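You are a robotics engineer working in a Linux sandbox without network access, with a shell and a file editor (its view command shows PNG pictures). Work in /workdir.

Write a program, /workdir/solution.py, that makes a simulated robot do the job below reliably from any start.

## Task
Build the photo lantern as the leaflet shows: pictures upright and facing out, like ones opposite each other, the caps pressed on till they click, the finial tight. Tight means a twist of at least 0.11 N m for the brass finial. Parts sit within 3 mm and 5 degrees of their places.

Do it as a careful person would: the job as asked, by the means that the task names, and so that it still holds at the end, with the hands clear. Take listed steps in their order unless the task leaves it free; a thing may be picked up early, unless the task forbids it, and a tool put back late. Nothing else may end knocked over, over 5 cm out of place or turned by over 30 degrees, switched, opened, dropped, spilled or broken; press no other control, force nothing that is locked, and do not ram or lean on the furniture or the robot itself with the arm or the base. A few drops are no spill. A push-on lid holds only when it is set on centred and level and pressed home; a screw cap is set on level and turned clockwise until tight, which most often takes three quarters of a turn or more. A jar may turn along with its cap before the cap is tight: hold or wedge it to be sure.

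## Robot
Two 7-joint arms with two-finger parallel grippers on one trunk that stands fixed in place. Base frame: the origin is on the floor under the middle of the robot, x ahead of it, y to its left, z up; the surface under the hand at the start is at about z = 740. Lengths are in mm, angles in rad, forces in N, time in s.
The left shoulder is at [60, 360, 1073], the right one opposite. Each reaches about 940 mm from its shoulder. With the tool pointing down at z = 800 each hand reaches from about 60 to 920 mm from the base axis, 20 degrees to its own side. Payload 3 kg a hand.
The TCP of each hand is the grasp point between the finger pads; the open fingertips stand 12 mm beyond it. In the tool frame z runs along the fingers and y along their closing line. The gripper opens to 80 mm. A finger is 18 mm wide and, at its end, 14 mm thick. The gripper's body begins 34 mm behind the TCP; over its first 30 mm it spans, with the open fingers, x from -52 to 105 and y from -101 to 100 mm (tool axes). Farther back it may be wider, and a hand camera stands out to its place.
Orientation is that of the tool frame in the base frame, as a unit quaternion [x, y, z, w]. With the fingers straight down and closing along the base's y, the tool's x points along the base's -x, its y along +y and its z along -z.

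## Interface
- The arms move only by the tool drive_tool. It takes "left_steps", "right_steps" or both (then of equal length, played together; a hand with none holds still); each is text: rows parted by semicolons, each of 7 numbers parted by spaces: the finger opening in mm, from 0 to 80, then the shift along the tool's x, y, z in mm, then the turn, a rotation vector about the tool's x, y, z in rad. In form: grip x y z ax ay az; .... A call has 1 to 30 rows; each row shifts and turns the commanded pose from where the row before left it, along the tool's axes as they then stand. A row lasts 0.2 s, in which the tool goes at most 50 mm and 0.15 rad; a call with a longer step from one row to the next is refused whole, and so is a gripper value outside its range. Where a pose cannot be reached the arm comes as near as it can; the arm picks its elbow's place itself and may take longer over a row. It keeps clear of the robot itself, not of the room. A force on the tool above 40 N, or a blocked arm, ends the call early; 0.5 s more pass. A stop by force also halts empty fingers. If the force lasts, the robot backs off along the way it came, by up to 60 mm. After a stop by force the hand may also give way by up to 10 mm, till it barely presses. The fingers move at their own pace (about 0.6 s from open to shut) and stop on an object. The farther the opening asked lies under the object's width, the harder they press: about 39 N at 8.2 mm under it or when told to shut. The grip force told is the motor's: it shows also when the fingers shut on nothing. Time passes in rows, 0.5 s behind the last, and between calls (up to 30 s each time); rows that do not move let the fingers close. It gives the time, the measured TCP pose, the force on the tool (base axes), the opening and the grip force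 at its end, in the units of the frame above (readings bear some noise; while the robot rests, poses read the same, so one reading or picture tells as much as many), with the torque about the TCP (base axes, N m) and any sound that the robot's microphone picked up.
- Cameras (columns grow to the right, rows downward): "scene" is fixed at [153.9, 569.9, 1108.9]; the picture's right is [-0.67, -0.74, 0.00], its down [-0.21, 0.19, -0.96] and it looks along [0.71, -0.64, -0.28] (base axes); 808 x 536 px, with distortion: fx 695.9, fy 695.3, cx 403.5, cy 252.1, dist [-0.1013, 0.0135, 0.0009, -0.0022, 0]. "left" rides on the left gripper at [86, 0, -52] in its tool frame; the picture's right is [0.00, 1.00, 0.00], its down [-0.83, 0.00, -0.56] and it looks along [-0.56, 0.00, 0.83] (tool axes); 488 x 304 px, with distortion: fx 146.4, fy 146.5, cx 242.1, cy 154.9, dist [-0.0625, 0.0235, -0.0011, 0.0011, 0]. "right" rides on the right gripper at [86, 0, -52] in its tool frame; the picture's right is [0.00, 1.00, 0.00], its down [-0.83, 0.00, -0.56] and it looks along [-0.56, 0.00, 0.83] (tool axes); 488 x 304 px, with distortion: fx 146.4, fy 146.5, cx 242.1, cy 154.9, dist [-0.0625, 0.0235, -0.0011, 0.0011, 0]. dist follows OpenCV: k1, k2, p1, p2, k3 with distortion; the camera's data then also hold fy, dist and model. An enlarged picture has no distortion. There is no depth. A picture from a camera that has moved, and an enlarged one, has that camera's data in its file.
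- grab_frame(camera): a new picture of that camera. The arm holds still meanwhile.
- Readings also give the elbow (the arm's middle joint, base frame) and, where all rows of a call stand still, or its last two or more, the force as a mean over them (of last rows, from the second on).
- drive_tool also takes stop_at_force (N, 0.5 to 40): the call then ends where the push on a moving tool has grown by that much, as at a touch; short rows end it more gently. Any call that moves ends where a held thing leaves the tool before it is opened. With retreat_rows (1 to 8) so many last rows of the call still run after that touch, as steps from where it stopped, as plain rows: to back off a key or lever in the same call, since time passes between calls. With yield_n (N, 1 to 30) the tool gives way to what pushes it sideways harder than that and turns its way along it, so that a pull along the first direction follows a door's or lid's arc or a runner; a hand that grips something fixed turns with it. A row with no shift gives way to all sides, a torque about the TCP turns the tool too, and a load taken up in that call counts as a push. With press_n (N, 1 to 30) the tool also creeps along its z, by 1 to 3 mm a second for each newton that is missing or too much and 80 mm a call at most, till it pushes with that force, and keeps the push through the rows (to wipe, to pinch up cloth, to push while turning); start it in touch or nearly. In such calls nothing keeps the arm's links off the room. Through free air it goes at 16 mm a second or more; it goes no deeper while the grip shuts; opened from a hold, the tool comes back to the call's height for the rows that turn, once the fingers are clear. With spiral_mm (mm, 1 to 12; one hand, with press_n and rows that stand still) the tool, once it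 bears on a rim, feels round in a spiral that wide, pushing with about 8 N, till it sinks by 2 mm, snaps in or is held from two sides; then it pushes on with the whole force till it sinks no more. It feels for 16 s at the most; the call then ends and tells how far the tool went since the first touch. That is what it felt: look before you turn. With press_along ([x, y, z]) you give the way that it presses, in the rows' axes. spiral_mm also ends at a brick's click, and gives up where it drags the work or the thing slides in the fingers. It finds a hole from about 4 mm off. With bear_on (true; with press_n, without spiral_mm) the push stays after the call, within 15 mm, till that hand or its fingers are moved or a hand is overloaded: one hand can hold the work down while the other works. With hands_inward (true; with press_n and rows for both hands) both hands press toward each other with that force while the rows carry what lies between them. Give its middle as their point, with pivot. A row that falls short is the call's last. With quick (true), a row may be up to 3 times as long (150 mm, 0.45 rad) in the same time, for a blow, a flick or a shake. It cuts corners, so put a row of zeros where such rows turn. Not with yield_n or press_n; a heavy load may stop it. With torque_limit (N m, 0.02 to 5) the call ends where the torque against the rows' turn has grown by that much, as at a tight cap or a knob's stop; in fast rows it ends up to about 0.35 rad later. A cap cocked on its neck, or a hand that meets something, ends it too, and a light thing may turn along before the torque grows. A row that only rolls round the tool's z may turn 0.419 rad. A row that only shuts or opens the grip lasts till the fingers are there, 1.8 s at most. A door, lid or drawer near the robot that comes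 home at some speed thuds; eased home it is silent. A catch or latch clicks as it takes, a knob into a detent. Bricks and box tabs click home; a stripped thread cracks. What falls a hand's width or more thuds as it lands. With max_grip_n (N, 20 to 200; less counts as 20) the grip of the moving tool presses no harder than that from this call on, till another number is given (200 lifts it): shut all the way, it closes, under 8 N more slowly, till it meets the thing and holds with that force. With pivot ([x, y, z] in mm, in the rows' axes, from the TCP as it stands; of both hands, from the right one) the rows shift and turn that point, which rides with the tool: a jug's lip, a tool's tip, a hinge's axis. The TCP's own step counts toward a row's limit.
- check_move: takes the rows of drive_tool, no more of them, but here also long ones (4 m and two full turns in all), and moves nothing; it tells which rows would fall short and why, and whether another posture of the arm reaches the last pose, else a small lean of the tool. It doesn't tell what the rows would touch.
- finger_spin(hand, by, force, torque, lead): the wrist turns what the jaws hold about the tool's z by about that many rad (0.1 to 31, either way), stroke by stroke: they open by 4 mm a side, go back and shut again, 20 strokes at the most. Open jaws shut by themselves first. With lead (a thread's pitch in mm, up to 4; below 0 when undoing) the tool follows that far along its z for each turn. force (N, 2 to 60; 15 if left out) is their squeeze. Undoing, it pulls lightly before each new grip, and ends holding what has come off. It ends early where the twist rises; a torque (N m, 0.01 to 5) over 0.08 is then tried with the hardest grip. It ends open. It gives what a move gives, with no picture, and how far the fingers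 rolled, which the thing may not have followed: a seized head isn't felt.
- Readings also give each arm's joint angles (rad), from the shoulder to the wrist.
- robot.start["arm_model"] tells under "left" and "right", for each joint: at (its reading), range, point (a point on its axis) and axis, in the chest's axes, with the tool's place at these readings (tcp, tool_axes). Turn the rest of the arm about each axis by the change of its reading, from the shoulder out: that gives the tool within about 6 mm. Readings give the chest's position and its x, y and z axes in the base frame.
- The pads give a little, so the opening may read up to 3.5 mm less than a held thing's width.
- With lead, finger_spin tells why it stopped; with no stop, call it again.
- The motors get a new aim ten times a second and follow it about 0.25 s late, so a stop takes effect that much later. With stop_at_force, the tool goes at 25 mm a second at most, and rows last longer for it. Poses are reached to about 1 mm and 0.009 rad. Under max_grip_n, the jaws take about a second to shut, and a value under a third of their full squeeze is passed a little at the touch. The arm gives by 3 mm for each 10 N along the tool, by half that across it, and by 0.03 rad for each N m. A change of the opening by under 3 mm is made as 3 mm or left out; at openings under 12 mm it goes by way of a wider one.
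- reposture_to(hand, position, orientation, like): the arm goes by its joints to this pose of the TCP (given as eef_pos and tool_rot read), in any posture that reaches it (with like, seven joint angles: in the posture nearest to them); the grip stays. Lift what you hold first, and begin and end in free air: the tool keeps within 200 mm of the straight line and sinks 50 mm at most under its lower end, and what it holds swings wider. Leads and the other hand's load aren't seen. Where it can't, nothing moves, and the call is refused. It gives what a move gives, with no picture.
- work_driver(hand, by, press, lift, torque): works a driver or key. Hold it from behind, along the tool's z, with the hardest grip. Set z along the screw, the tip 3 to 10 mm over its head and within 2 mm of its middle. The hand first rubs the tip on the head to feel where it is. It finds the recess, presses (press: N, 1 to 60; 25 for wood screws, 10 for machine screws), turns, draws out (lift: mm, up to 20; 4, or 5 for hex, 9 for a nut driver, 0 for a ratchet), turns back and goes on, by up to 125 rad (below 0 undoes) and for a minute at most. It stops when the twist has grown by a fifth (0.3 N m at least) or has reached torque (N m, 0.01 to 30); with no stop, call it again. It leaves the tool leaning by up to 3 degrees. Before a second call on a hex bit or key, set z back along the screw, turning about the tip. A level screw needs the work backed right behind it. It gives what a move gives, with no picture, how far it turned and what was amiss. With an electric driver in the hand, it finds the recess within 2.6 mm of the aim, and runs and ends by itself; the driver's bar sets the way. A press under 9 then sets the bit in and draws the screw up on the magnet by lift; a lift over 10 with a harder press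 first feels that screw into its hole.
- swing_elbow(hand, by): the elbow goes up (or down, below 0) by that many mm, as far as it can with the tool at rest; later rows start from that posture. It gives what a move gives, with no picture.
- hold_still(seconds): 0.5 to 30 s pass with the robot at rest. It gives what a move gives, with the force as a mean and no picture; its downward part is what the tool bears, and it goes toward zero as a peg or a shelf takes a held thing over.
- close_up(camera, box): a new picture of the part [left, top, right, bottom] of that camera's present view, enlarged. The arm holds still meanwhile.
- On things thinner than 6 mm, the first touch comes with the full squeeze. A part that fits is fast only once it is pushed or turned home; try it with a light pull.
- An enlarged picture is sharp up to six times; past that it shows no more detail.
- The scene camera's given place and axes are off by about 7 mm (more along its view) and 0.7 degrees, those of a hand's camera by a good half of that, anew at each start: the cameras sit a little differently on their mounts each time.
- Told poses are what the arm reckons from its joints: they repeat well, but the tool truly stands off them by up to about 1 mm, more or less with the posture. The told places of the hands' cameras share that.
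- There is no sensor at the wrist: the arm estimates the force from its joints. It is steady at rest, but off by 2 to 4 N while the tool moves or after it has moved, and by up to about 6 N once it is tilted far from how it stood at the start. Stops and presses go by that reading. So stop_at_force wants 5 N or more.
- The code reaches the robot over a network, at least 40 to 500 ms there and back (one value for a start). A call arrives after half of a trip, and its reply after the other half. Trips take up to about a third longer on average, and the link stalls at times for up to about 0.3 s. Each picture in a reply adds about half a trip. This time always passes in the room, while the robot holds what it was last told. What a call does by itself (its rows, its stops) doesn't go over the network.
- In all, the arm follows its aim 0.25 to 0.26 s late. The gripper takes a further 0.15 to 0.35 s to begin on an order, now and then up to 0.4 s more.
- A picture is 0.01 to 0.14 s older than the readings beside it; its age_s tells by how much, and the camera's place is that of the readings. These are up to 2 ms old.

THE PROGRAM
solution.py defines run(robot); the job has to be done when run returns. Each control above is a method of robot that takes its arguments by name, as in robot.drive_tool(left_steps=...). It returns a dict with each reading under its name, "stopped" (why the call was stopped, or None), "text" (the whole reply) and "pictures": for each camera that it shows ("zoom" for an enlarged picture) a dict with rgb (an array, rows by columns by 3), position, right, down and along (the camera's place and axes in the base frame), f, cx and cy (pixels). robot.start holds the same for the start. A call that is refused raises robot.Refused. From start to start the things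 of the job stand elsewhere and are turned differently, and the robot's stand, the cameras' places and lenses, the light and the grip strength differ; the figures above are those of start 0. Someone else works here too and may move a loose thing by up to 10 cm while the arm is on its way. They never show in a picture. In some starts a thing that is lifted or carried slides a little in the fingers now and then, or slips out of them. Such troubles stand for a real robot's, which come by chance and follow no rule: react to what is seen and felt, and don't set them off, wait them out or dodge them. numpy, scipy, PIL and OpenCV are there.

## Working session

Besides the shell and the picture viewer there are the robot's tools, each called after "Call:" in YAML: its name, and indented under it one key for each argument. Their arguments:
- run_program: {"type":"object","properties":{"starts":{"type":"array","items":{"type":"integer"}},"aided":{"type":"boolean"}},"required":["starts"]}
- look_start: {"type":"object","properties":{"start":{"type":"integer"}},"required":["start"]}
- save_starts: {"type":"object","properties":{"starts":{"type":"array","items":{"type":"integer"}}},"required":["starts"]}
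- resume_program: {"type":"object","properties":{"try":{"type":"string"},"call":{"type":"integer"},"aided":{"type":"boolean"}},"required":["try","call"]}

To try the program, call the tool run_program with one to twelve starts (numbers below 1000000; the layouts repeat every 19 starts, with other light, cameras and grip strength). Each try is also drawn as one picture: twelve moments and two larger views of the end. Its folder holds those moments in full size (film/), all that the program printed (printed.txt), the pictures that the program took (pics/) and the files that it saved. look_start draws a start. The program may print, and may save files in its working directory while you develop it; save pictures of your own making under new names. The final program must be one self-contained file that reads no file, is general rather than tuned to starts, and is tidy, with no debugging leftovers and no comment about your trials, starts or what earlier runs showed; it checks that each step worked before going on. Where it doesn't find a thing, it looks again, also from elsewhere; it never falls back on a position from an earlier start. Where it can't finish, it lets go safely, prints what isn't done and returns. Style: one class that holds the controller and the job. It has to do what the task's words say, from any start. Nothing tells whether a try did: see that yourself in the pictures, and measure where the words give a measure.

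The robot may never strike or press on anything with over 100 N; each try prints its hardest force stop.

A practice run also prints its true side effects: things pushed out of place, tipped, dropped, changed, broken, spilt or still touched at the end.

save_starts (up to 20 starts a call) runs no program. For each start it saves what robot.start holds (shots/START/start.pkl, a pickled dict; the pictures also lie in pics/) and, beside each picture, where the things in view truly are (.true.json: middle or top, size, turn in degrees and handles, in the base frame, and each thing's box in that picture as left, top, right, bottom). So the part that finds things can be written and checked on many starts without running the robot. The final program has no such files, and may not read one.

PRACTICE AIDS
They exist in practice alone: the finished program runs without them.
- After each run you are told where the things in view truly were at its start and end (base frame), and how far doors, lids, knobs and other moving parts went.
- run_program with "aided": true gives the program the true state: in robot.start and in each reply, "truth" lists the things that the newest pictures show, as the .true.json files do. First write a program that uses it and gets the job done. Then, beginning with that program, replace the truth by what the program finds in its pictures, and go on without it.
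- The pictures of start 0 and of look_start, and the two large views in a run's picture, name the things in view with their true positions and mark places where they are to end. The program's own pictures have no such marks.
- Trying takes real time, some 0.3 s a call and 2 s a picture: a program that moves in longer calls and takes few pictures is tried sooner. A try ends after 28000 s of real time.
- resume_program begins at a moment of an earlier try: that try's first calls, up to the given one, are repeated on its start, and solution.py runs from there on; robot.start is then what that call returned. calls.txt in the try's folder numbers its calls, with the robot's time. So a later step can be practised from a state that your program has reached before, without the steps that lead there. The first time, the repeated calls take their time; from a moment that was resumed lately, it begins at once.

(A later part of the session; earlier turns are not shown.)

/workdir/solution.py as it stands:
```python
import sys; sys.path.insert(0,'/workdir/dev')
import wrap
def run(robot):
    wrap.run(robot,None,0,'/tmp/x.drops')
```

```bash
cd /workdir/dev; sed -n 1270,1670p p5_job.py
```

```text
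            if plan.cost < math.inf:
                plan.host, plan.seat, plan.entry = host, seat, GROOVE
                plan.origin = other.T if host else plan.put @ inv(plan.take)
                yield plan, T

    def ways_to_give_way(self, thing):
        """Shifts of the lantern away from a thing, each with the small parts that have to be cleared for it."""
        movers, away = self.lantern(), self.base.T[:3, 3] - middle_of(thing)
        small = [other for other in self.loose("cap", "finial", "roof") if other is not thing and not has_fallen(other)]
        for distance in (25, 45, 70, 100) if np.linalg.norm(away) < 230 else ():
            for shift in self.free_shifts(movers, distance, range(0, 360, 30), small):
                if shift @ unit(away) > 0.3 * distance:
                    yield shift, [other for other in small if not self.free_moves(
                        movers, [(shift, 0)], [rest for rest in self.lying_about() if rest is not other])]

    def shift_lantern(self, shift, hindrances):
        """Clear the way, then pull the lantern along."""
        underlays, self.underlays = self.underlays, self.underlays + [item("base", pose(shift) @ self.base.T)]
        plans = [plan for other in hindrances[:1] for plan, _ in self.ways_to_clear(other)]
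        self.underlays = underlays
        if plans:
            self.relocate(plans[0])
        elif hindrances:
            raise Setback(f"the {hindrances[0].kind} is in the lantern's way")
        else:
            self.drag(self.lantern(), shift)

    @staticmethod
    def distance(thing, other):
        """How far a thing's middle is from another thing, seen from above."""
        return np.linalg.norm(place(other.T, SKINS[other.kind])[:, :2] - middle_of(thing)[:2], axis=1).min()

    def prospect(self, thing, movers, poses):
        """The effort to take a thing once some things have other poses; if no grip will do, how bad its place is."""
        with supposing(movers, poses):
            middle = middle_of(thing)
            crowding = sum(max(130 - self.distance(thing, other), 0) * np.ptp(SKINS[other.kind][:, 2]) / 500
                           for other in self.loose("base", *STEPS) if other is not thing)
            trouble = (middle[2] - self.table) / 2 + max(self.remoteness(middle) - 770, 0) / 2 + crowding
            return min(self.plan_move(thing).cost, 90 + trouble)

    def remedies_for(self, thing):
        """What may be done for a thing that no grip reaches, as (cost, method, arguments)."""
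        for effort, hand, tool, shift in itertools.islice(self.ways_to_push(thing), 12):
            cost = self.prospect(thing, [thing], [self.settled(thing, pose(shift))]) + np.linalg.norm(shift) / 8
            yield cost + effort, self.push, (thing, hand, tool, shift)
        for effort, hand, tool, move in itertools.islice(self.ways_to_slide(thing), 30):
            cost = self.prospect(thing, [thing], [self.settled(thing, move)]) + gap(tool, move @ tool)[0] / 12
            yield cost + effort, self.slide, (thing, hand, tool, move)
        for other in self.loose(*STEPS):
            if other is not thing and not has_fallen(other) and self.distance(thing, other) < 110:
                for plan, T in self.ways_to_clear(other):
                    yield self.prospect(thing, [other], [T]) + plan.cost / 2 + 8, self.relocate, (plan,)
        lantern = self.lantern()
        for shift, hindrances in self.ways_to_give_way(thing):
            cost = self.prospect(thing, lantern, [pose(shift) @ mover.T for mover in lantern]) + np.linalg.norm(shift) / 8
            yield cost + 12 + 5 * len(hindrances), self.shift_lantern, (shift, hindrances)

    def make_room(self, thing):
        """Shift a thing that no grip reaches, or take away what hems it in: so that a grip does, or more nearly."""
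        options = list(self.remedies_for(thing))
        if not options:
            raise Setback(f"no grip reaches the {thing.kind}")
        _, remedy, arguments = min(options, key=lambda option: option[0] + 3 * self.remedies.count(option[1]))
        self.remedies.append(remedy)
        remedy(*arguments)

    def relocate(self, plan):
        """Take a thing to a slot of the rack or a place on the table, and look at it anew."""
        self.take(plan)
        if plan.host:
            self.insert(plan)
            plan.thing.doubtful = True
            self.let_go(plan)
        else:
            self.failed.append(plan.put)
            self.set_down(plan)
        self.seek(plan.thing.kind)

    def set_up(self, thing):
        """Take a thing that has fallen or is hemmed in one move toward standing free."""
        plan = self.plan_move(thing)
        if plan.cost < math.inf:
            return self.relocate(plan)
        self.make_room(thing)
        self.seek(thing.kind)

    def set_down(self, plan):
        """Set the load down at the plan's origin, by touch."""
        hand = plan.hand
        goal = plan.origin @ plan.take @ inv(plan.grip) @ inv(hand.hold)
        self.travel(hand, goal)
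        self.go(hand, [raised(goal, 14)], 20)
        self.go(hand, [raised(goal, -1.5)], 2, stop_at_force=7)
        plan.thing.doubtful = True
        self.let_go(plan)

    # ------------------------------------------------------------ seating a part

    def measure(self, plan, reach, enough):
        """Measure a part and the lantern together; gives how well the pictures bear the part out.

        The part is sought where it should be and, unless the support for that is enough, more widely.
        """
        hand, thing, base = plan.hand, plan.thing, plan.host.T
        if hand.load:
            frame, spans = self.tool(hand), {0: (12, 0.6), 2: (14, 0.7), 4: (0.2, 0.012)}
            tight, wide = np.array([0.7, 0.3, 0.7, 0.004, 0.006, 0.004]), np.array([6, 0.5, 8, 0.01, 0.1, 0.01])
            thing.T = frame @ plan.hold
        else:
            frame, spans = thing.T, {2: (12, 0.7)}
            tight, wide = np.array([0.7, 0.7, 0.7, 0.004, 0.004, 0.01]), np.array([1, 1, 8, 0.03, 0.03, 0.02])
        views = [self.snap_thing(hand.name, thing, 6), self.snap_thing(hand.name, plan.host, 5)]
        mouth = raised(base @ plan.seat, plan.entry)
        if hand.load and thing.T[2, 3] > mouth[2, 3]:
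            foot = SKINS[thing.kind][SKINS[thing.kind][:, 2] < 12]
            views.append(self.snap(hand.name, [place(T, foot) for T in (mouth, thing.T)], 8))
        onlookers = ["scene"] * self.scene_helps + [self.other(hand).name] * (thing.kind in PANES or not self.scene_helps)
        views += [self.snap_thing(camera, seen, 8) for camera in onlookers for seen in (thing, plan.host)]
        hosts = [plan.host] + [other for other in self.all_of("frame", "roof") if other.fast]
        spreads = dict(base=np.array([reach, reach, 0.6, 0.001, 0.001, 0.004 * reach]), part=tight)
        spreads.update({camera: np.array([1.5, 1.5, 1.5, 0.001, 0.001, 0.002]) for camera in onlookers})
        spreads.update({host.kind: np.array([0.5, 0.5, 0.4, 0.002, 0.002, 0.01]) for host in hosts[1:]})
        values = {name: np.zeros(6) for name in spreads}
        of_part, of_base = [], []
        for view in views:
            drift = [(view.camera, base, 1)] if view.camera in onlookers else []
            of_part.append(self.sight(view, thing, [("part", frame, 1)] + drift))
            for host in hosts:
                own = [] if host is plan.host else [(host.kind, host.T, 1)]
                of_base.append(self.sight(view, host, own + [("base", base, 1)] + drift))
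        near = [s for s in of_base if s.view.camera == hand.name]
        if reach > 3:
            vote(near, values, "base", {0: (reach, 0.6), 1: (reach, 0.6), 5: (0.008 * reach, 0.01)}, 2 * reach)
        refine(of_base, values, spreads, (2.5, 1.6))
        refine(of_part + of_base, values, spreads, (2, 1.4, 1, 0.7))
        self.judge(of_part + of_base, values)
        if max(support_of(near), support_of(of_base)) < (0.3 if reach > 3 else 0.18):
            if support_of(near, blind=None) is not None:
                raise Setback(f"the {plan.host.kind} is not where it was")
            values["base"], spreads["base"] = np.zeros(6), np.zeros(6)
        support, slid = support_of(of_part, blind=0.5), None
        if support < enough:
            trial = dict(values, part=np.zeros(6))
            vote(of_part, trial, "part", spans, 28)
            refine(of_part + of_base, trial, dict(spreads, part=wide), (2, 1.4, 1, 0.7))
            self.judge(of_part + of_base, trial)
            if support_of(of_part) > max(support + 0.06, 0.6) and sum(s.count for s in of_part) > 60:
                values, support, slid = trial, support_of(of_part), True
        for host, s in zip(hosts, near):
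            self.shift_thing(host, moved(s, values))
        thing.T = moved(of_part[0], values)
        if hand.load:
            hand.hold = inv(frame) @ thing.T
            plan.hold = hand.hold if slid else plan.hold
        return support

    def seated(self, plan, T):
        """The pose of a part in its seat that lies nearest in turn to T."""
        seat = plan.host.T @ plan.seat
        for host in self.built():
            if (plan.thing.kind, host.kind) in (("roof", "frame"), ("finial", "roof")):
                seat = host.T @ inv(host.seat) @ plan.seat
        folds, turn = KIT[plan.thing.kind].folds, yaw_of(inv(seat) @ T)
        return seat @ pose(turn=(0, 0, turn - wrap(turn, 2 * math.pi / folds) * (folds <= 4)))

    def seat_goal(self, plan):
        """The tool pose that has the load in its seat."""
        return self.seated(plan, plan.put @ plan.hand.hold) @ inv(plan.hand.hold)

    def off_seat(self, plan, T):
        """How far a part at T is beside its seat, over it, and turned from it."""
        seat = self.seated(plan, T)
        away = T[:3, 3] - seat[:3, 3]
        return math.hypot(*away[:2]), float(away[2]), gap(T, seat)[1]

    def line_up(self, plan):
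        """Bring the load just over its seat, till the cameras show it in line."""
        hand, thing = plan.hand, plan.thing
        self.travel(hand, raised(self.seat_goal(plan), plan.entry + 6))
        if self.measure(plan, 7, 0.95) < 0.35:
            raise Setback(f"the {thing.kind} is not in the fingers as it should be")
        beside, over, angle = self.off_seat(plan, thing.T)
        if beside > 2 or angle > 0.03 or over > plan.entry + 35:
            self.go(hand, [raised(self.seat_goal(plan), plan.entry + 24)], 25)
        for height in (6, 5, 4, 4):
            if self.go(hand, [raised(self.seat_goal(plan), plan.entry + height)], 20, stop_at_force=9):
                raise Setback(f"the {thing.kind} met something over its seat")
            self.drive(hand, [STILL])
            self.measure(plan, 3, 0.8)
            beside, _, angle = self.off_seat(plan, hand.aim @ hand.hold)
            if beside < 0.45 and angle < 0.008:
                break

    def lower(self, plan, feel):
        """Let the load down into its seat, with feel also feeling round for it; tells whether it is there."""
        hand, thing, kit = plan.hand, plan.thing, KIT[plan.thing.kind]
        goal = self.seat_goal(plan)
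        legs = [(plan.entry + 3, 5)] + [(plan.entry - 6, 1.5), (7, 5)] * (plan.entry > 30) + [(-1.5, 1.5)]
        for force in (7, 10):
            for height, step in legs:
                if hand.aim[2, 3] > goal[2, 3] + height - 2 and self.go(hand, [raised(goal, height)], step,
                                                                        stop_at_force=force):
                    break
            if self.off_seat(plan, thing.T)[1] < kit.rest:
                break
            if feel and force == 7 and self.off_seat(plan, thing.T)[1] > plan.entry - 8:
                self.press(hand, 9, [STILL] * 5, spiral_mm=2.5)
                goal = pose((*(hand.aim - goal)[:2, 3], 0)) @ goal
        felt = self.off_seat(plan, thing.T)[1]
        if felt > kit.rest + 8:
            return False
        self.drive(hand, [STILL])
        self.measure(plan, 2, 0.5 if felt < kit.rest else 0.95)
        beside, over, _ = self.off_seat(plan, thing.T)
        return beside < 3 and over < kit.rest + 1

    def insert(self, plan):
        for attempt in range(5 if plan.edgewise else 3):
            self.line_up(plan)
            self.heard = ""
            if self.lower(plan, feel=attempt > 0 and not plan.edgewise):
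                return
        raise Setback(f"the {plan.thing.kind} does not go in")

    def leave_in_seat(self, plan):
        """Take a part to be in its seat till a look tells otherwise."""
        thing = plan.thing
        thing.T = self.seated(plan, plan.put @ plan.hand.hold)
        thing.seat = plan.seat @ pose(turn=(0, 0, yaw_of(inv(self.base.T @ plan.seat) @ thing.T)))

    def confirm(self, plan, reach, proof):
        """How far over its seat a part shows that the hand has left; infinite if askew, None if it isn't there."""
        thing = plan.thing
        thing.T = self.seated(plan, thing.T)
        if self.measure(plan, reach, 0.5) < proof:
            return None
        beside, over, _ = self.off_seat(plan, thing.T)
        if beside > 3 or lean_of(thing.T) > 5 * DEG:
            return math.inf
        if thing.kind not in ("frame", "roof"):
            thing.T = raised(self.seated(plan, thing.T), over)
        return over

    # ------------------------------------------------------------ making fast

    def click_on(self, plan):
        """Press a cap home with the shut fingertips; tells whether it was heard to click."""
        hand, thing = plan.hand, plan.thing
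        if "snap" not in self.heard:
            self.set_grip(hand, 0)
            top = pose(place(thing.T, (0, 0, CAP_TOP)))
            top[:3, :3] = hand.aim[:3, :3]
            top = top @ pose((0, 0, -FINGER_TIP))
            self.go(hand, [raised(top, 6)])
            self.go(hand, [raised(top, -5)], 1.5, stop_at_force=7)
            self.press(hand, 29, [STILL] * 10)
            if "snap" not in self.heard:
                self.go(hand, [raised(hand.aim, -14)], 0.7, stop_at_force=36 - self.read(hand, "wrist_force")[2])
            self.go(hand, [raised(top, 25)], 15)
        return "snap" in self.heard

    def screw_on(self, hand):
        """Spin the finial down till the twist rises, and once more to be sure; tells whether it is tight."""
        tight = False
        for _ in range(8):
            reply = self.call("finger_spin", hand=hand.name, by=4 if tight else 20, lead=1.0, force=18, torque=0.18)
            self.forget_aim(hand)
            was_tight, tight = tight, "torque asked for" in str(reply["stopped"])
            if was_tight and tight:
                return True
        return False

    # ------------------------------------------------------------ the steps

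    def put_in(self, plan):
        self.insert(plan)
        plan.hand.load = None
        self.leave_in_seat(plan)
        self.finish(plan)

    def finish(self, plan):
        """With the fingers round a seated part: make it fast, leave it and check it."""
        hand, thing = plan.hand, plan.thing
        tight = thing.kind != "finial" or self.screw_on(hand)
        self.let_go(plan)
        over = self.confirm(plan, 2, 0.3)
        if over is None or over > 3:
            raise Setback(f"the {thing.kind} does not sit in its seat")
        thing.fast = self.click_on(plan) if thing.kind == "cap" else tight
        if not thing.fast:
            raise Setback(f"the {thing.kind} is not fast")

    def revisit(self, thing):
        """Look again at a part that was left in or near its seat, and do what it still needs."""
        plan = self.handle(thing, thing.T)
        plan.host, plan.seat, self.heard = self.base, thing.seat, ""
        self.park(self.other(plan.hand))
        plan.hand.grip = 60.0
        self.travel(plan.hand, thing.T @ plan.take)
        over = self.confirm(plan, 5, 0.3 if thing.kind == "light" else 0.42)
        if over is None:
            thing.seat, thing.doubtful = None, True
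            raise Setback(f"the {thing.kind} is not in the lantern")
        if over > max(KIT[thing.kind].rest, 3):
            self.take(plan)
            thing.seat = None
            self.put_in(plan)
        elif thing.kind in ("cap", "finial"):
            self.reach_for(plan)
            self.finish(plan)
        else:
            thing.fast = True

    def advance(self, kind):
        """Get one more part of a kind built in, going on from wherever it was left."""
        for hand in self.hands:
            if hand.load:
                return self.carry_on(hand.plan)
        for thing in self.all_of(kind):
            if thing.seat is not None and not thing.fast:
                return self.revisit(thing)
        self.seek(kind)
        if kind == "frame" and self.standing("finial") and self.allot("finial")[0] >= OUT_OF_REACH:
            self.draw_in("finial", OUT_OF_REACH)
        for _ in range(8):
            plan = self.choose(kind)
            if plan:
                self.remedies = []
                self.take(plan)
                return self.put_in(plan)
            if not self.loose(kind):
                break
            self.set_up(max(self.loose(kind), key=has_fallen))
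        raise Setback(f"no {kind} stands ready to be taken")

    def carry_on(self, plan):
        """Seat a part that is still in the hand, or set it down if the grip no longer suits."""
        hand, thing = plan.hand, plan.thing
        self.park(self.other(hand))
        put = None
        if plan.host is self.base:
            _, put = self.easiest(hand, thing, self.base.T @ plan.seat, inv(hand.hold), KIT[thing.kind].entry + 10)
        if put is None:
            self.set_down(plan)
            raise Setback(f"the {thing.kind} had to be set down")
        plan.put = put
        self.put_in(plan)

    def back_off(self):
        """Take both hands straight up out of whatever went wrong."""
        for hand in self.hands:
            self.forget_aim(hand)
            if not hand.load and self.read(hand, "grip_force") > 5:
                self.set_grip(hand, self.read(hand, "width") + 8)
            top = self.lifted(hand, hand.aim)
            if gap(hand.aim, top)[0] > 1:
                self.go(hand, [raised(hand.aim, min(20, gap(hand.aim, top)[0]))], 5)
                self.go(hand, [top], 20)

    def lacking(self, kind):
        return KIT[kind].count - sum(thing.fast for thing in self.all_of(kind))

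    def build(self):
        """Step by step through the leaflet; after a setback look at the bench anew and go on."""
        ready, setbacks = False, []
        while any(map(self.lacking, STEPS)) and len(setbacks) < 12 and max(map(setbacks.count, setbacks), default=0) < 5:
            try:
                if not ready:
                    self.back_off()
                    self.get_ready()
                self.advance(next(kind for kind in STEPS if self.lacking(kind)))
                ready, setbacks = True, []
            except Setback as setback:
                self.report(f"Setback: {setback}.")
                ready, setbacks = False, setbacks + [str(setback)]
        self.leave()

    def leave(self):
        """Let go safely, take the hands clear and tell what is not done."""
        with contextlib.suppress(Setback):
            self.back_off()
        for hand in self.hands:
            with contextlib.suppress(Setback):
                if hand.load:
                    self.set_down(hand.plan)
                self.park(hand)
        left = [f"{self.lacking(kind)} {kind}" for kind in STEPS if self.lacking(kind)]
        self.report("Not built in: " + ", ".join(left) + "." if left else "The lantern is built.")

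    def report(self, text):
        print(text)


def run(robot):
    LanternBuilder(robot).build()
```

```bash
cd /workdir/dev; cat wrap.py; cat build.py
```

```text
import os;os.environ['OMP_NUM_THREADS']=os.environ['OPENBLAS_NUM_THREADS']='1'
import pickle,time,os,sys,traceback,inspect,importlib.util,glob
spec=importlib.util.spec_from_file_location('job','/workdir/dev/job.py');job=importlib.util.module_from_spec(spec);spec.loader.exec_module(job)
globals().update({k:v for k,v in vars(job).items() if not k.startswith('__') and k!='run'})
np.set_printoptions(precision=2,suppress=True,linewidth=200)
def draw(view,items,name=''):
    im=view.rgb[:,:,::-1].astype(np.uint8).copy()
    for s,T in items:
        sc=scan_edges(Record(view=view,shape=s.shape,T=T,moves=[],others=s.others),{},.5)
        if sc is None:continue
        for p,t in zip(sc.pixels,sc.outer):cv2.circle(im,tuple(np.rint(p*8).astype(int)),6,(0,255,0) if t else (255,0,255),-1,cv2.LINE_AA,3)
    im=cv2.resize(im,(488,308),interpolation=cv2.INTER_AREA) if im.shape[1]>500 else im
    cv2.putText(im,name,(3,14),0,.5,(0,255,255),1);return im
class Proxy:
    def __init__(s,r,n=0):s._r=r;s.n=n;s.start=r.start;s.Refused=r.Refused;s.f=open('log.txt','a');s.t0=time.time();s.truth=None;s.rec=None
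    def record(s,name,k,r):
        if isinstance(s._r,Replay):return
        if s.rec is None:
            p=f'/workdir/rec/{time.time():.0f}_{os.getpid()}.pkl';s.rec=open(p,'wb');open('rec.txt','w').write(p);pickle.dump(dict(s.start),s.rec)
        pickle.dump((s.n,name,k,r),s.rec);s.rec.flush()
    def log(s,*a):print(*a,file=s.f,flush=True)
    def __getattr__(s,name):
        def f(**k):
            r=getattr(s._r,name)(**k);s.n+=1;s.record(name,k,r)
            if r.get('truth'):s.truth=r['truth']
            if name in('close_up','grab_frame'):return r
            h=k.get('hand') or ('left' if 'left_steps' in k else 'right' if 'right_steps' in k else None)
            who='<'.join(x.function for x in inspect.stack(0)[1:9] if x.function not in('call','move','drive','go','run','build','f','advance','put_in','main'))
            o={a:b for a,b in k.items() if not a.endswith('_steps') and a not in('hand','press_along','position','orientation','like')}
            if h and h+'_eef_pos' in r:
                s.log(f"#{s.n} t{r['t']} {h[0]} {who} n{k.get(h+'_steps','').count(';')+1} {o or ''} p{r[h+'_eef_pos']} F{r[h+'_wrist_force']} Mz{r[h+'_ft_torque'][2]} w{r[h+'_width']}/{r[h+'_grip_force']} q{r[h+'_joint angles'][3]:.2f},{r[h+'_joint angles'][6]:.2f}".replace(', ',','),(r['stopped'] or '')[:90],{a[:60]:b for a,b in r.items() if not a.startswith(('left_','right_','chest','left j','right j','stopped')) and a not in('t','text','stopped','pictures','truth')} or '')
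                if name not in('drive_tool','reposture_to') or (r['stopped'] and 'as was asked' not in r['stopped']) or 'press_n' in k:s.log('    TEXT',' | '.join(l for l in r['text'].split('\n') if not l.startswith(('left_','right_','chest','t:','truth','left joints','right joints'))))
            elif name!='hold_still':s.log(f'#{s.n} {name} {who}',r['text'][:600])
            return r
        return f
class Dev(job.LanternBuilder):
    nfit=0
    def log(s,*a):s.robot.log(*a)
    def judge(s,sightings,values):
        sup=super().judge(sightings,values);st=[x.function for x in inspect.stack(0)[1:4]]
        if 'find' in st or 'pin_down' in st or 'make_out' in st or 'make_out_pane' in st:return sup
        if 'find_base' in st:s.log(f'  base? {sup:.2f}',moved(sightings[0],values)[:2,3]);return sup
        s.nfit+=1;V={}
        for x in sightings:V.setdefault(id(x.view),[]).append(x)
        ims=[draw(L[0].view,[(x,moved(x,values)) for x in L],f'{s.nfit} {st[0]}<{st[1]} '+' '.join(f'{x.share:.2f}' for x in L)) for L in list(V.values())[:6]]
        os.makedirs('fits',exist_ok=True);cv2.imwrite(f'fits/{s.nfit:04d}.jpg',np.hstack([cv2.resize(i,(488,308)) for i in ims]),[1,88])
        s.log(f'  fit{s.nfit} {st[0]}<{st[1]} {sup:.2f}',' '.join(f'{x.view.camera[0]}{x.share:.2f}/{x.count}' for x in sightings[:15]),' '.join(f'{k}={v*[1,1,1,1e3,1e3,1e3]}' for k,v in values.items() if v.any()))
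        return sup
    def take_stock(s,*a,**k):
        r=super().take_stock(*a,**k)
        s.log('STOCK',' '.join(f"{t.kind}({t.T[0,3]:.0f},{t.T[1,3]:.0f},{t.T[2,3]:.0f},{yaw_of(t.T)/DEG:.0f}|{getattr(t,'merit',0):.2f})" for t in s.things if t.kind!='board'));return r
    def choose(s,kind):
        t0=time.time();p=super().choose(kind)
        if not p:return p
        h=p.hand;T=p.thing.T@p.take
        s.log(f'PLAN {kind} {h.name} cost {p.cost:.1f} from {p.thing.T[:3,3]} seat {p.seat[:3,3]} tilt {math.asin(-p.grip[2,0])/DEG:.0f} spot {p.grip[:3,3]} yaw {s.twist(h,T)[0]/DEG:.0f}>{s.twist(h,p.put)[0]/DEG:.0f} stretch {s.stretch(h,T):.0f} {s.stretch(h,p.put):.0f} lean {math.asin(T[2,1])/DEG:.0f} ({time.time()-t0:.1f}s)');return p
    def make_out_pane(s,*a):return s.make_out(*a)
    def make_out(s,g,views):
        kind,at=g.kind,middle_of(g);t0=time.time();pickle.dump((g,at,views,s.things,s.table,s.greys,s.handled),open(f'look{s.robot.n}.pkl','wb'));t=(super().make_out_pane if kind in PANES else super().make_out)(g,views)
        if t:T,sup=s.locate(t,views,1,.02,lean=.01,slack=.7,unseen=50)
        s.log('MADE OUT',kind,'at',at,'call',s.robot.n,t and f'{t.kind} {middle_of(t)} face {-t.T[:3,0]} lean {lean_of(t.T)/DEG:.0f} head {math.atan2(t.T[1,2],t.T[0,2])/DEG:.0f} sup {sup:.2f} fit{s.nfit}',f'{time.time()-t0:.0f}s');return t
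    def plan_move(s,thing):
        if inspect.stack(0)[1].function=='prospect':
            p=super().plan_move(thing);s.log(f'  if {middle_of(thing).round()} base {s.base.T[:2,3].round()}: {p.cost:.0f}') if 0 else 0;return p
        if hasattr(s.robot,'start'):pickle.dump({k:v for k,v in vars(s).items() if k not in('robot','state','remedies')},open(f'setup{s.robot.n}.pkl','wb'))
        t0=time.time();p=super().plan_move(thing)
        if p.cost==math.inf:s.log('SETUP none',thing.kind);return p
        h=p.hand;T=thing.T@p.take;P=p.put;tl=lambda T:f'yaw {s.twist(h,T)[0]/DEG:.0f} tilt {math.asin(-T[2,0])/DEG:.0f} at {T[:3,3]} str {s.stretch(h,T):.0f} bend {s.bend(h,T)/DEG:.0f}'
        s.log(f'SETUP {thing.kind} {h.name} cost {p.cost:.1f} {tl(T)} > {tl(P)} lean {lean_of(p.origin)/DEG:.0f} {p.host and p.host.kind} ({time.time()-t0:.0f}s)');return p
    def push(s,thing,hand,tool,shift):
        s.log('SETUP push',thing.kind,f'{hand.name} at {tool[:3,3]} yaw {s.twist(hand,tool)[0]/DEG:.0f} tilt {math.asin(-tool[2,0])/DEG:.0f} by {shift}')
        if hasattr(s.robot,'start'):super().push(thing,hand,tool,shift)
    def slide(s,thing,hand,tool,move):
        s.log('SETUP slide',thing.kind,f'{hand.name} at {tool[:3,3]} yaw {s.twist(hand,tool)[0]/DEG:.0f} tilt {math.asin(-tool[2,0])/DEG:.0f} to {place(move,middle_of(thing))} turn {yaw_of(move)/DEG:.0f}')
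        if hasattr(s.robot,'start'):super().slide(thing,hand,tool,move)
    def remedies_for(s,t):
        t0=time.time();R=list(super().remedies_for(t));best={}
        for c,m,a in sorted(R,key=lambda r:r[0]):best.setdefault(m.__name__,[]).append(c)
        s.log('SETUP options',' '.join(f'{k}:{len(v)} '+'/'.join(f'{c:.0f}' for c in v[:3]) for k,v in best.items()),f'{time.time()-t0:.0f}s');return R
    def shift_lantern(s,shift,h):
        s.log('SETUP lantern',shift,[o.kind for o in h]);super().shift_lantern(shift,h)
    def relocate(s,p):
        if inspect.stack(0)[1].function in('make_room','shift_lantern'):s.log('SETUP clear',p.thing.kind,p.hand.name,middle_of(p.thing),'>',p.put[:3,3])
        if hasattr(s.robot,'start'):super().relocate(p)
    def note_aim(s,hand,aim):
        T=s.tool(hand);super().note_aim(hand,aim);s.log('    aim',np.round(T[:3,3]-aim[:3,3],1),np.rint(turn_of(T@inv(aim))*1e3),f'{hand.doubt[0,0]**.5:.2f}')
    def off_seat(s,plan,T):
        r=super().off_seat(plan,T);w=inspect.stack(0)[1].function
        if getattr(s,'_l',None)!=r:s.log(f'  off<{w} {r[0]:.2f} {r[1]:.2f} {r[2]*1e3:.1f}')
        s._l=r;return r
    nset=0;skip=()
    def report(s,text):
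        s.log('REPORT',text,'| call',s.robot.n);s.nset+=1
        if s.drops is None or 'Setback' not in text:print(text)
        if s.drops is not None and s.nset>=4 and 'Setback' in text:
            k=next(kind for kind in STEPS if s.lacking(kind));s.skip=(*s.skip,k);s.nset=0;s.log('GIVEUP',k);print('gave up',k)
    def drag(s,t,shift):
        s.log('WAY',t[0].kind,shift)
        if hasattr(s.robot,'start'):super().drag(t,shift)
    def advance(s,kind):
        d={k:v for k,v in vars(s).items() if k not in('robot','remedies')};d['state']={k:v for k,v in s.state.items() if k!='pictures'}
        pickle.dump(d,open(f'state{s.robot.n}.pkl','wb'));s.log(f'==== {kind} call {s.robot.n} real {time.time()-s.robot.t0:.0f} cpu {time.process_time():.0f}')
        super().advance(kind);s.nset=0
    drops=None;until=None
    def travel(s,hand,goal):
        while s.drops and s.drops[0][0] in s.skip:s.drops.pop(0)
        if s.drops and hand.load and hand.load.kind==s.drops[0][0] and hand.plan.host is s.base and inspect.stack(0)[1].function=='line_up' and gap(hand.aim,goal)[0]>60:
            kind,skip,d=s.drops[0]
            if skip:s.drops[0]=(kind,skip-1,d)
            else:
                s.drops.pop(0);A,B=(s.lifted(hand,T) for T in(hand.aim,goal));A=s.drawn_in(hand,A);ys=[s.twist(hand,T)[0] for T in(A,B)]
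                n=1+int(gap(A,B)[0]/30);path=[A]
                for f in np.arange(1,n+1)/n:
                    T=upright(0,0,0,(ys[1]-ys[0])*f*min(1,.14*n/(abs(ys[1]-ys[0])+1e-6)))@A;T[:3,3]=A[:3,3]*(1-f)+B[:3,3]*f;path.append(s.drawn_in(hand,s.lifted(hand,T)))
                rows=s.rows_to(hand,path,32);L=np.cumsum([np.linalg.norm(r[:3]) for r in rows]);k=min(int(np.searchsorted(L,d if d>1 else d*L[-1])),len(rows)-1,25);s.log('DROP',kind,k,'of',len(rows))
                w=min(80,KIT[kind].width+12);text=';'.join(' '.join(f'{v:.6f}' for v in(0 if i<k-1 else w,*r)) for i,r in enumerate((rows[:k+2]+[STILL]*2)[:30]))
                s.call('drive_tool',**{hand.name+'_steps':text});s.forget_aim(hand);hand.grip=w;s.drive(hand,[STILL])
        return super().travel(hand,goal)
    def lacking(s,kind):
        if kind in s.skip:return 0
        if s.until and STEPS.index(kind)>STEPS.index(s.until):return 0
        return super().lacking(kind)
    resumed=False
    def get_ready(s):
        if s.resumed:s.resumed=False;return
        super().get_ready()
    def back_off(s):
        if not s.resumed:super().back_off()
def upgrade(b):
    if not hasattr(b,'underlays'):b.underlays=[item('frame',t.T) for t in b.loose('frame')]
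    b.remedies=[]
def run(robot,resume=None,n=0,fn=None):
    start=int(os.getcwd().split('start')[-1].split('/')[0].split('_')[0]);until=None
    if isinstance(resume,dict):
        resume,n,until=resume[start];resume=f'{resume}_start{start}'
    if resume:
        b=Dev.__new__(Dev);vars(b).update(pickle.load(open(glob.glob(f'/workdir/runs/{resume}/state{n}.pkl')[0],'rb')));b.robot=Proxy(robot,n);b.resumed=True;upgrade(b);[b.forget_aim(h) for h in b.hands if not hasattr(h,'aim')];[setattr(t,'T',pose(t.T[:3,3],turn_of(t.T))) for t in b.things]
    else:b=Dev(Proxy(robot))
    try:
        if fn and fn.endswith('.drops'):
            c=eval(open(fn).read());c=c.get(start,c.get(0)) if not resume else c['r']
            b.drops,b.until=list(c[0]),c[1];b.build()
        elif fn:
            g=dict(globals());exec(open(fn).read(),g);g['main'](b)
        else:
            if until:b.drops,b.until=[],until
            b.build()
    except Exception:
        b.log(traceback.format_exc());print(traceback.format_exc()[-500:])
    b.log(f'END real {time.time()-b.robot.t0:.0f} cpu {time.process_time():.0f}')

class End(Exception):pass
class Replay:
    replay=True;Refused=KeyError
    def __init__(s,run,n):
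        s.f=open(open(glob.glob(f'/workdir/runs/{run}/rec.txt')[0]).read(),'rb');s.start=pickle.load(s.f);s.n=n;s.last=10**9
    def __getattr__(s,name):
        def f(**k):
            while True:
                try:n,nm,kk,r=pickle.load(s.f)
                except EOFError:raise End()
                if n>s.n:break
            s.n=n
            if nm!=name or n>s.last:raise End(f'{n} {nm} {name}')
            return r
        return f
def replay(run,n,cls=None,last=10**9):
    os.makedirs('/workdir/runs/rep',exist_ok=True);os.system('rm -rf /workdir/runs/rep/*');os.chdir('/workdir/runs/rep');cls=cls or Dev;R=Replay(run,n);R.last=last
    if n:
        b=cls.__new__(cls);vars(b).update(pickle.load(open(glob.glob(f'/workdir/runs/{run}/state{n}.pkl')[0],'rb')));b.robot=Proxy(R,n);b.resumed=True
    else:b=cls(Proxy(R))
    try:b.build()
    except End as e:print('END',e)
    except job.Setback as e:print('Setback',e)
    return b
import sys
src=''.join(open(f'/workdir/dev/{f}.py').read() for f in('p1_geo','p2_shapes','p3_fit','p4_find','p5_job'))
open('/workdir/dev/job.py','w').write(src)
if len(sys.argv)>1 and sys.argv[1]=='final':open('/workdir/solution.py','w').write(src)
else:open('/workdir/solution.py','w').write("import sys; sys.path.insert(0,'/workdir/dev')\nimport wrap\ndef run(robot):\n    wrap.run(robot,%s)\n"%', '.join(sys.argv[1:]))
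```

```bash
cd /workdir/dev; cat p3_fit.py; cat p4_find.py
```

```text
# ---------------------------------------------------------------- fitting shapes to pictures

def make_view(picture, camera, tool_at=None):
    """An undistorted picture with its camera's told pose and its light, warmth and green channels."""
    told, tool = pose(picture["position"]), None
    told[:3, :3] = Rotation.from_matrix(np.array([picture[k] for k in ("right", "down", "along")]).T).as_matrix()
    if tool_at is not None:
        tool = told @ inv(CAMERA_MOUNT)
        tool[:3, 3] = tool_at
        told = tool @ CAMERA_MOUNT
    rgb = picture["rgb"].astype(np.float32)
    mix = np.array([[1 / 3, 1 / 3, 1 / 3], [0.5, 0, -0.5], [-0.25, 0.5, -0.25]], np.float32)
    return Record(camera=camera, told=told, T=told, tool=tool, f=picture["f"], rgb=rgb,
                  centre=np.array([picture["cx"], picture["cy"]]), size=np.array(rgb.shape[1::-1]),
                  channels=cv2.GaussianBlur(rgb @ mix.T, (0, 0), 0.8))


def project(view, points):
    """Pixels and depths of points in the base frame."""
    local = place(inv(view.T), points)
    depth = local[..., 2]
    return view.centre + view.f * local[..., :2] / np.maximum(depth, 1.0)[..., None], depth


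def sample(image, pixels):
    pixels = pixels.astype(np.float32)
    return cv2.remap(image, pixels[..., 0], pixels[..., 1], cv2.INTER_LINEAR, borderMode=cv2.BORDER_REPLICATE)


def sighting(view, shape, T, moves, others=()):
    """A shape expected at T in a view. moves: (unknown's name, its frame, sign); others may hide it."""
    return Record(view=view, shape=shape, T=T, moves=list(moves), others=list(others))


def moved(s, values):
    T = s.T
    for name, frame, sign in s.moves:
        step = pose(values[name][:3], values[name][3:])
        T = frame @ (step if sign > 0 else inv(step)) @ inv(frame) @ T
    return pose(T[:3, 3], turn_of(T))


def scan_edges(s, values, radius):
    """How strong an edge the picture shows at each pixel across the shape's expected edges."""
    view, T = s.view, moved(s, values)
    eye = view.T[:3, 3]
    scale = view.f / max(np.linalg.norm(T[:3, 3] - eye), 60.0)
    local, ways, tone = outline(s.shape, place(inv(T), eye), max(0.7, 7 / scale))
    points = place(T, local)
    pixels, depth = project(view, points)
    keep = (depth > 20) & (pixels > 4).all(axis=1) & (pixels < view.size - 5).all(axis=1)
    for shape, U in s.others:
        if keep.any():
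            back = inv(U)
            ends = points[keep] - 2.5 * unit(points[keep] - eye)
            keep[keep] = ~blocked(shape, place(back, eye), place(back, ends), -0.3)
    if keep.sum() < 3:
        return None
    local, points, pixels, depth, tone = local[keep], points[keep], pixels[keep], depth[keep], tone[keep]
    along = unit(project(view, points + 0.1 * ways[keep] @ T[:3, :3].T)[0] - pixels)
    normal = np.c_[-along[:, 1], along[:, 0]]
    reach = np.maximum(radius * view.f / depth, 2.0)
    half = int(min(reach.max(), 120)) + 3
    offsets = np.arange(-half, half + 1)
    line = pixels[:, None] + offsets[None, :, None] * normal[:, None]
    profile = np.mean([sample(view.channels, line + d * along[:, None]) for d in (-2.5, -1.2, 0, 1.2, 2.5)], axis=0)
    slope = np.gradient(profile, axis=1)
    signed = np.maximum((slope * tone[:, None]).sum(axis=2), 0)
    strength = np.where(tone.any(axis=1)[:, None], signed, np.linalg.norm(slope, axis=2))
    return Record(sighting=s, local=local, pixels=pixels, normal=normal, reach=reach, offsets=offsets,
                  strength=strength, scale=view.f / depth, outer=tone.any(axis=1))


def edge_slopes(scan, values, columns):
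    """The edges' present offsets in pixels, and how these change with each unknown."""
    s = scan.sighting
    points = place(moved(s, values), scan.local)
    pixels, depth = project(s.view, points)
    ray = (pixels - s.view.centre) / s.view.f
    push = np.c_[scan.normal, -(scan.normal * ray).sum(axis=1)] @ s.view.T[:3, :3].T * (s.view.f / depth)[:, None]
    J = np.zeros((len(points), 6 * len(columns)))
    for name, frame, sign in s.moves:
        k = 6 * columns.index(name)
        J[:, k:k + 3] += sign * push @ frame[:3, :3]
        J[:, k + 3:k + 6] += sign * np.cross(points - frame[:3, 3], push) @ frame[:3, :3]
    return ((pixels - scan.pixels) * scan.normal).sum(axis=1), J


def pick_edges(scan):
    """For each edge point the offset of the likeliest edge in the picture, and how clear that is."""
    g, rows = scan.strength, np.arange(len(scan.strength))
    peak = (g >= np.roll(g, 1, axis=1)) & (g > np.roll(g, -1, axis=1))
    nearness = scan.offsets / scan.reach[:, None]
    merit = np.where(peak & (np.abs(nearness) <= 1), g / (g + 12) * np.exp(-0.7 * nearness ** 2), 0)
    merit[:, [0, -1]] = 0
    k = np.clip(merit.argmax(axis=1), 1, g.shape[1] - 2)
    before, best, after = g[rows, k - 1], g[rows, k], g[rows, k + 1]
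    offset = scan.offsets[k] + np.clip(0.5 * (after - before) / np.maximum(2 * best - before - after, 1e-6), -1, 1)
    return offset, np.where(merit.max(axis=1) > 0, best ** 2 / (best ** 2 + 3.0 ** 2), 0)


def vote(sightings, values, name, spans, radius):
    """Set one unknown to the point of a grid (spans: axis -> (half width, step)) with most edge support."""
    columns = list(values)
    axes = [np.arange(-int(w / d), int(w / d) + 1) * d for w, d in spans.values()]
    grid = np.array(list(itertools.product(*axes)), np.float32)
    support = np.zeros(len(grid))
    for s in sightings:
        scan = scan_edges(s, values, radius)
        if scan is None:
            continue
        J = edge_slopes(scan, values, columns)[1][:, [6 * columns.index(name) + axis for axis in spans]]
        blur = 0.4 * np.abs(J * [d for _, d in spans.values()]).max(axis=1).mean()
        clear = ndimage.maximum_filter1d(scan.strength / (scan.strength + 8), 1 + 2 * int(blur), axis=1)
        clear = ndimage.gaussian_filter1d(clear, max(blur, 0.7), axis=1)
        some = np.arange(0, len(J), 1 + len(J) // 400)
        k = np.clip(np.rint(grid @ J[some].T).astype(int) - scan.offsets[0], 0, len(scan.offsets) - 1)
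        support += clear[some, k].sum(axis=1) * len(J) / len(some)
    values[name][list(spans)] += grid[support.argmax()]


def refine(sightings, values, spreads, radii, slack=0.4):
    """Robust least squares of the unknowns (six numbers each, with these prior spreads) on the edges.

    Leaves in each sighting how many edge points it has and what share of them lie within slack mm of an edge.
    """
    columns = [name for name in values if any(name == move[0] for s in sightings for move in s.moves)]
    spread = np.maximum(np.concatenate([spreads[name] for name in columns]), 1e-7)
    x = np.concatenate([values[name] for name in columns])
    H = np.eye(len(x))
    for radius in radii:
        scans = [scan for scan in (scan_edges(s, values, radius) for s in sightings) if scan is not None]
        picks = [pick_edges(scan) for scan in scans]
        for s in sightings:
            s.count, s.share = 0, 0.0
        for tolerance in (0.5, 0.3, 0.2):
            H, g = np.eye(len(x)), -x / spread
            for scan, (offset, clarity) in zip(scans, picks):
                now, J = edge_slopes(scan, values, columns)
                miss = offset - now
                weight = clarity / (1 + (miss / np.maximum(tolerance * scan.reach, 0.6)) ** 2) / 2.0 ** 2
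                J = J * spread
                H += J.T @ (J * weight[:, None])
                g += J.T @ (miss * weight)
                good = (np.abs(miss) < np.maximum(slack * scan.scale, 1.0)) & (clarity > 0.3)
                counted = scan.outer if scan.outer.sum() >= 10 else np.ones(len(good), bool)
                scan.sighting.count, scan.sighting.share = int(counted.sum()), float(good[counted].mean())
            x = x + np.linalg.solve(H, g) * spread
            values.update({name: x[6 * i:6 * i + 6].copy() for i, name in enumerate(columns)})
    doubt = np.sqrt(np.diag(np.linalg.inv(H))) * spread
    return {name: doubt[6 * i:6 * i + 6] for i, name in enumerate(columns)}


def support_of(sightings, blind=0.0, unseen=0):
    """The share of the expected edges, and so many more, that the pictures bear out; blind if next to none shows."""
    total = sum(s.count for s in sightings)
    return sum(s.count * s.share for s in sightings) / (total + unseen) if total >= 12 else blind


# ---------------------------------------------------------------- finding things by their colours

WORK_X, WORK_Y, CELL = (530.0, 1060.0), (-470.0, 470.0), 2.0


def circle(r, z, n=8):
    return [(r * math.cos(a), r * math.sin(a), z) for a in np.arange(n) * 2 * math.pi / n]


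def square(r, z, along=(-0.8, 0.0, 0.8)):
    return [p for a in along for p in ((r, a * r, z), (-r, a * r, z), (a * r, r, z), (a * r, -r, z))]


def sheet(ys, zs, lean=0.0):
    return [(z * math.sin(lean), y, z * math.cos(lean)) for y in ys for z in zs]


# For each kind: the height of its foot over the table, the turns to try, and where colours are (+) or are not (-).
LOOKS = {
    "base": (0, np.arange(-45, 45, 6), [("wood", 1, square(58, 24) + square(32, 24, [0])), ("dark", 0.5, circle(22, 28)),
                                       ("wood", -0.7, square(72, 24))]),
    "frame": (8, np.arange(-45, 45, 6), [("wood", 1, square(53, 8) + square(38, 8)), ("wood", -0.6, square(66, 8)),
                                        ("wood", -0.8, square(20, 8))]),
    "roof": (0, np.arange(-45, 45, 6), [("dark", 1, square(31, 12) + square(18, 24)), ("dark", -0.9, square(44, 8))]),
    "post": (12, [0], [("dark", 1, [p for z in (8, 28, 48, 68, 88) for p in circle(4, z, 4)]),
                       ("dark", -0.5, [p for z in (16, 48, 80) for p in circle(20, z)]),
                       ("dark", -0.3, [(0, 0, 110)]), ("wood", 0.5, circle(14, 0))]),
    "cap": (0, [0], [("brass", 1, circle(3.5, 8)), ("brass", -0.8, circle(15, 8)), ("wood", -0.8, circle(18, 8))]),
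    "finial": (0, [0], [("brass", 1, circle(9.5, 4) + circle(3, 20, 4)), ("wood", -0.8, circle(26, 8))]),
    "light": (0, [0], [("pale", 1, circle(15, 22) + circle(9, 22)), ("pale", -0.9, circle(30, 16))]),
    "tube": (0, [0], [("pale", 1, circle(26.5, 70, 16)), ("pale", -0.6, circle(35, 70, 16)), ("wood", -1, circle(18, 40)),
                      ("pale", -0.3, circle(19, 70))]),
    "hills": (8, np.arange(-42, 43, 7), [("sky", 0.5, sheet((-35, 0, 20, 35), (72, 82))),
                                        ("green", 0.5, sheet((-35, -12, 12, 35), (20, 32))),
                                        ("sky", -0.4, sheet((-45, 45), (64, 80)) + sheet((-20, 20), [94])),
                                        ("green", -0.4, sheet((-45, 45), (20, 32)) + sheet((-20, 20), [8]))]),
    "dog": (8, np.arange(-42, 43, 7), [("pink", 0.7, sheet([-36], (64, 72, 82)) + sheet((-24, -12, 0, 36), [84])),
                                      ("dark", 0.3, sheet((-32, 34), (24, 40))), ("pale", 0.2, sheet((-8, 4), (20, 32))),
                                      ("pink", -0.5, sheet((-45, 45), (64, 80)) + sheet((-20, 20), [94]))]),
    "leaflet": (0, np.arange(-20, 21, 4), [("pale", 1, sheet(range(-200, 201, 25), (5, 12, 40), LEAFLET_LEAN)),
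                                          ("pale", -1, sheet(range(-200, 201, 25), [-10], 1.5)),
                                          ("pale", -0.3, sheet((-225, 225), (12, 40), LEAFLET_LEAN))]),
}

# For what may have fallen: its colour, and the leans at which it comes to rest on the bare table.
RESTS = {"light": ("pale", (0, 90, 138)), "tube": ("pale", (0, 90)), "post": ("dark", (0, 90)), "frame": ("wood", (0,)),
         "cap": ("brass", (0, 90, 180)), "roof": ("dark", (0, 126)), "finial": ("brass", (0, 90, 117)),
         "dog": ("print", (5, 45, 90)), "hills": ("print", (5, 45, 90))}
PANE_FACE = sheet((-34, -17, 0, 17, 34), (5, 24, 43, 62, 81))
PANE_RIM = sheet((-45, 45), (5, 24, 43, 62, 81)) + sheet((-34, -17, 0, 17, 34), (-5, 91))


def fallen_look(kind, lean):
    """The like of a LOOKS entry for a thing that rests on the table at this lean."""
    if not lean:
        return 0, *LOOKS[kind][1:]
    colour, points = RESTS[kind][0], place(resting(kind, lean), SKINS[kind])
    low, high, middle = points.min(axis=0) - 10, points.max(axis=0) + 10, points.mean(axis=0)
    inside = middle + 0.75 * (points[::len(points) // 30] - middle)
    outside = [(x, y, middle[2]) for x in (low[0], 0, high[0]) for y in (low[1], 0, high[1]) if x or y]
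    return 0, np.arange(0, 360, 15), [(colour, 1, inside), (colour, -0.7, outside), ("wood", -0.5 * (colour == "brass"), outside)]


def colours(rgb):
    """How much each pixel is of each colour, from its values as multiples of the table's own."""
    r, g, b = np.moveaxis(rgb, 2, 0)
    light, whole = rgb.mean(axis=2), rgb.sum(axis=2) + 0.3
    warmth, greenness = (r - b) / whole, (g - (r + b) / 2) / whole

    def above(value, low, high):
        return np.clip((value - low) / (high - low), 0, 1).astype(np.float32)

    maps = dict(wood=above(warmth, 0.10, 0.18) * above(greenness, -0.06, -0.03) * above((r - g) / whole, 0.0, 0.03),
                brass=above((g - b) / whole, 0.11, 0.18) * above((r - g) / whole, 0.0, 0.03),
                dark=above(-light, -0.72, -0.55) * above(-np.abs(warmth), -0.2, -0.12),
                pale=above(light, 1.15, 1.4) * above(-np.abs(warmth), -0.16, -0.1),
                green=above(greenness, 0.05, 0.1) * above((g - r) / whole, 0.0, 0.04),
                sky=above(-warmth, 0.03, 0.08) * above(light, 0.7, 0.9),
                pink=above((r - g) / whole, 0.04, 0.08) * above(-(g - b) / whole, -0.06, -0.03))
    return dict(maps, print=np.max([maps[name] for name in ("pale", "green", "sky", "pink")], axis=0))


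def unmasked(view, things):
    """Where a hand's view shows neither the fingers nor these things."""
    free = np.ones(view.rgb.shape[:2], np.float32)
    fingers = [place(view.tool, list(itertools.product(*box))) for box in hand_boxes(view.opening)[:4]]
    for points in fingers + [place(thing.T, SKINS[thing.kind]) for thing in things]:
        pixels, depth = project(view, points)
        if (depth > 10).any():
            cv2.fillConvexPoly(free, cv2.convexHull(pixels[depth > 10].astype(np.int32)), 0.0)
    return free


def colour_plan(views, table, masked):
    """Views from one place, laid on the table's plane and told apart by colour, without the masked things."""
    origin, size = np.array([WORK_X[0] - 80, WORK_Y[0] - 180]), (650, 400)
    y, x = np.meshgrid(np.arange(size[0]) * CELL + origin[1], np.arange(size[1]) * CELL + origin[0])
    ground = np.stack([x, y, np.full_like(x, table)], axis=-1)
    total, weight = np.zeros(x.shape + (3,)), np.zeros(x.shape)
    for view in views:
        pixels, depth = project(view, ground)
        inside = (depth > 20) & (pixels > 1).all(axis=2) & (pixels < view.size - 2).all(axis=2)
        share = inside * sample(unmasked(view, masked), pixels) * view.f ** 2
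        total += share[..., None] * sample(cv2.GaussianBlur(view.rgb, (0, 0), 0.7), pixels)
        weight += share
    seen = weight > 1
    rgb = total / np.maximum(weight, 1)[..., None]
    top = seen & (x > 570) & (x < 920) & (np.abs(y) < 400)
    top = rgb[top if top.sum() > 500 else seen] + 1
    light = top.mean(axis=1, keepdims=True)
    grey = np.median(top / light, axis=0) * np.median(light)
    maps = {name: share * seen for name, share in dict(colours(rgb / grey), seen=np.ones_like(x, np.float32)).items()}
    return Record(views=views, eye=views[0].T[:3, 3], table=table, origin=origin, grey=grey, maps=maps)


def propose(plans, kind, count, look=None):
    """The likeliest places of a kind of thing in some colour plans, as (score, pose); near views count most."""
    foot, turns, probes = look or LOOKS[kind]
    pad = 120
    nx, ny = (int((span[1] - span[0]) / CELL) for span in (WORK_X, WORK_Y))
    corner = np.array([WORK_X[0], WORK_Y[0]])
    cells = corner + CELL * np.moveaxis(np.indices((nx + 2 * pad, ny + 2 * pad)) - pad, 0, 2)
    nearness = [((((cells - plan.eye[:2]) / 300) ** 2).sum(axis=2) + 1).astype(np.float32) ** -1.5 for plan in plans]

    def lifted(plan, colour, z):
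        k = (plan.eye[2] - plan.table) / max(plan.eye[2] - plan.table - z, 20.0)
        shift = (plan.eye[:2] + k * (corner - pad * CELL - plan.eye[:2]) - plan.origin) / CELL
        return cv2.warpAffine(plan.maps[colour], np.array([[k, 0, shift[1]], [0, k, shift[0]]]),
                              cells.shape[1::-1], flags=cv2.INTER_LINEAR | cv2.WARP_INVERSE_MAP)

    @functools.lru_cache(64)
    def level(colour, z):
        shown, seen = (sum(w * lifted(plan, c, z) for plan, w in zip(plans, nearness)) for c in (colour, "seen"))
        return shown / (seen + 1e-4)

    best, best_turn = np.full((nx, ny), -9.0, np.float32), np.zeros((nx, ny))
    for turn in np.array(turns) * DEG:
        score = np.zeros((nx, ny), np.float32)
        for colour, weight, points in probes:
            for x, y, z in place(upright(0, 0, foot, turn), points):
                i, j = pad + round(x / CELL), pad + round(y / CELL)
                score += weight / len(points) * level(colour, 2 * round(z / 2))[i:i + nx, j:j + ny]
        best_turn[score > best] = turn
        best = np.maximum(best, score)
    best = cv2.GaussianBlur(best, (0, 0), 0.8)
    found = []
    while len(found) < count and best.max() > 0.2:
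        i, j = np.unravel_index(best.argmax(), best.shape)
        found.append((float(best[i, j]), upright(*cells[pad + i, pad + j], plans[0].table + foot, best_turn[i, j])))
        cv2.circle(best, (int(j), int(i)), int(max(np.abs(SKINS[kind][:, :2]).max() * 0.8, 20) / CELL), -9.0, -1)
    return found


def probe(view, turns, places, probes):
    """The score of colour probes in a view with colour maps, for each of many turns and places."""
    score = 0
    for colour, weight, points in probes:
        pixels = project(view, np.array(points) @ turns.transpose(0, 2, 1) + places[:, None])[0]
        score += weight * sample(view.maps[colour], pixels).mean(axis=1)
    return score


def search_pane(kind, views, at, table, height):
    """The rough pose of a pane that lies any way round near a place: a random search that narrows on its colours."""
    luck, middle = np.random.default_rng(0), MIDDLES[kind]
    probes = [("print", 1, PANE_FACE), ("print", -1, PANE_RIM), ("dark", 0.6 * (kind == "dog"), PANE_FACE)]
    turns = Rotation.from_quat(luck.normal(size=(20000, 4))).as_matrix()
    middles = luck.uniform((*(at[:2] - 50), table), (*(at[:2] + 50), table + height), (len(turns), 3))
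    for spread in 0.65 ** np.arange(8):
        middles[:, 2] = np.maximum(middles[:, 2], table + np.abs(turns[:, 2]) @ SKINS[kind].std(axis=0))
        best = np.argsort(-sum(probe(view, turns, middles - turns @ middle, probes) for view in views))[:200]
        found = pose(middles[best[0]], Rotation.from_matrix(turns[best[0]]).as_rotvec()) @ pose(-middle)
        best = np.repeat(best, 25)
        turns = turns[best] @ Rotation.from_rotvec(luck.normal(0, 0.2 * spread, (len(best), 3))).as_matrix()
        middles = middles[best] + luck.normal(0, 7 * spread, (len(best), 3))
    return found


def spun(kind, T, turn):
    """The pose, turned about the thing's middle."""
    return T @ pose(MIDDLES[kind], turn) @ pose(-MIDDLES[kind])


def tell_pane(guess, T, views):
    """Of both kinds and a pane's four like poses, what the views show; among equals, the nearest to a guess."""
    def merit(option):
        kind, U = option
        sides = [LOOKS[kind][2] if place(inv(U), view.T[:3, 3])[0] < 0 else [("pale", 1, PANE_FACE)] for view in views]
        score = sum(probe(view, U[None, :3, :3], U[None, :3, 3], side)[0] for view, side in zip(views, sides))
        return score - 0.04 * gap(U, guess.T)[1] + 0.2 * (kind == guess.kind)

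    return max(((kind, spun(kind, T, math.pi * axis)) for kind in ("dog", "hills") for axis in np.eye(4, 3)), key=merit)
```

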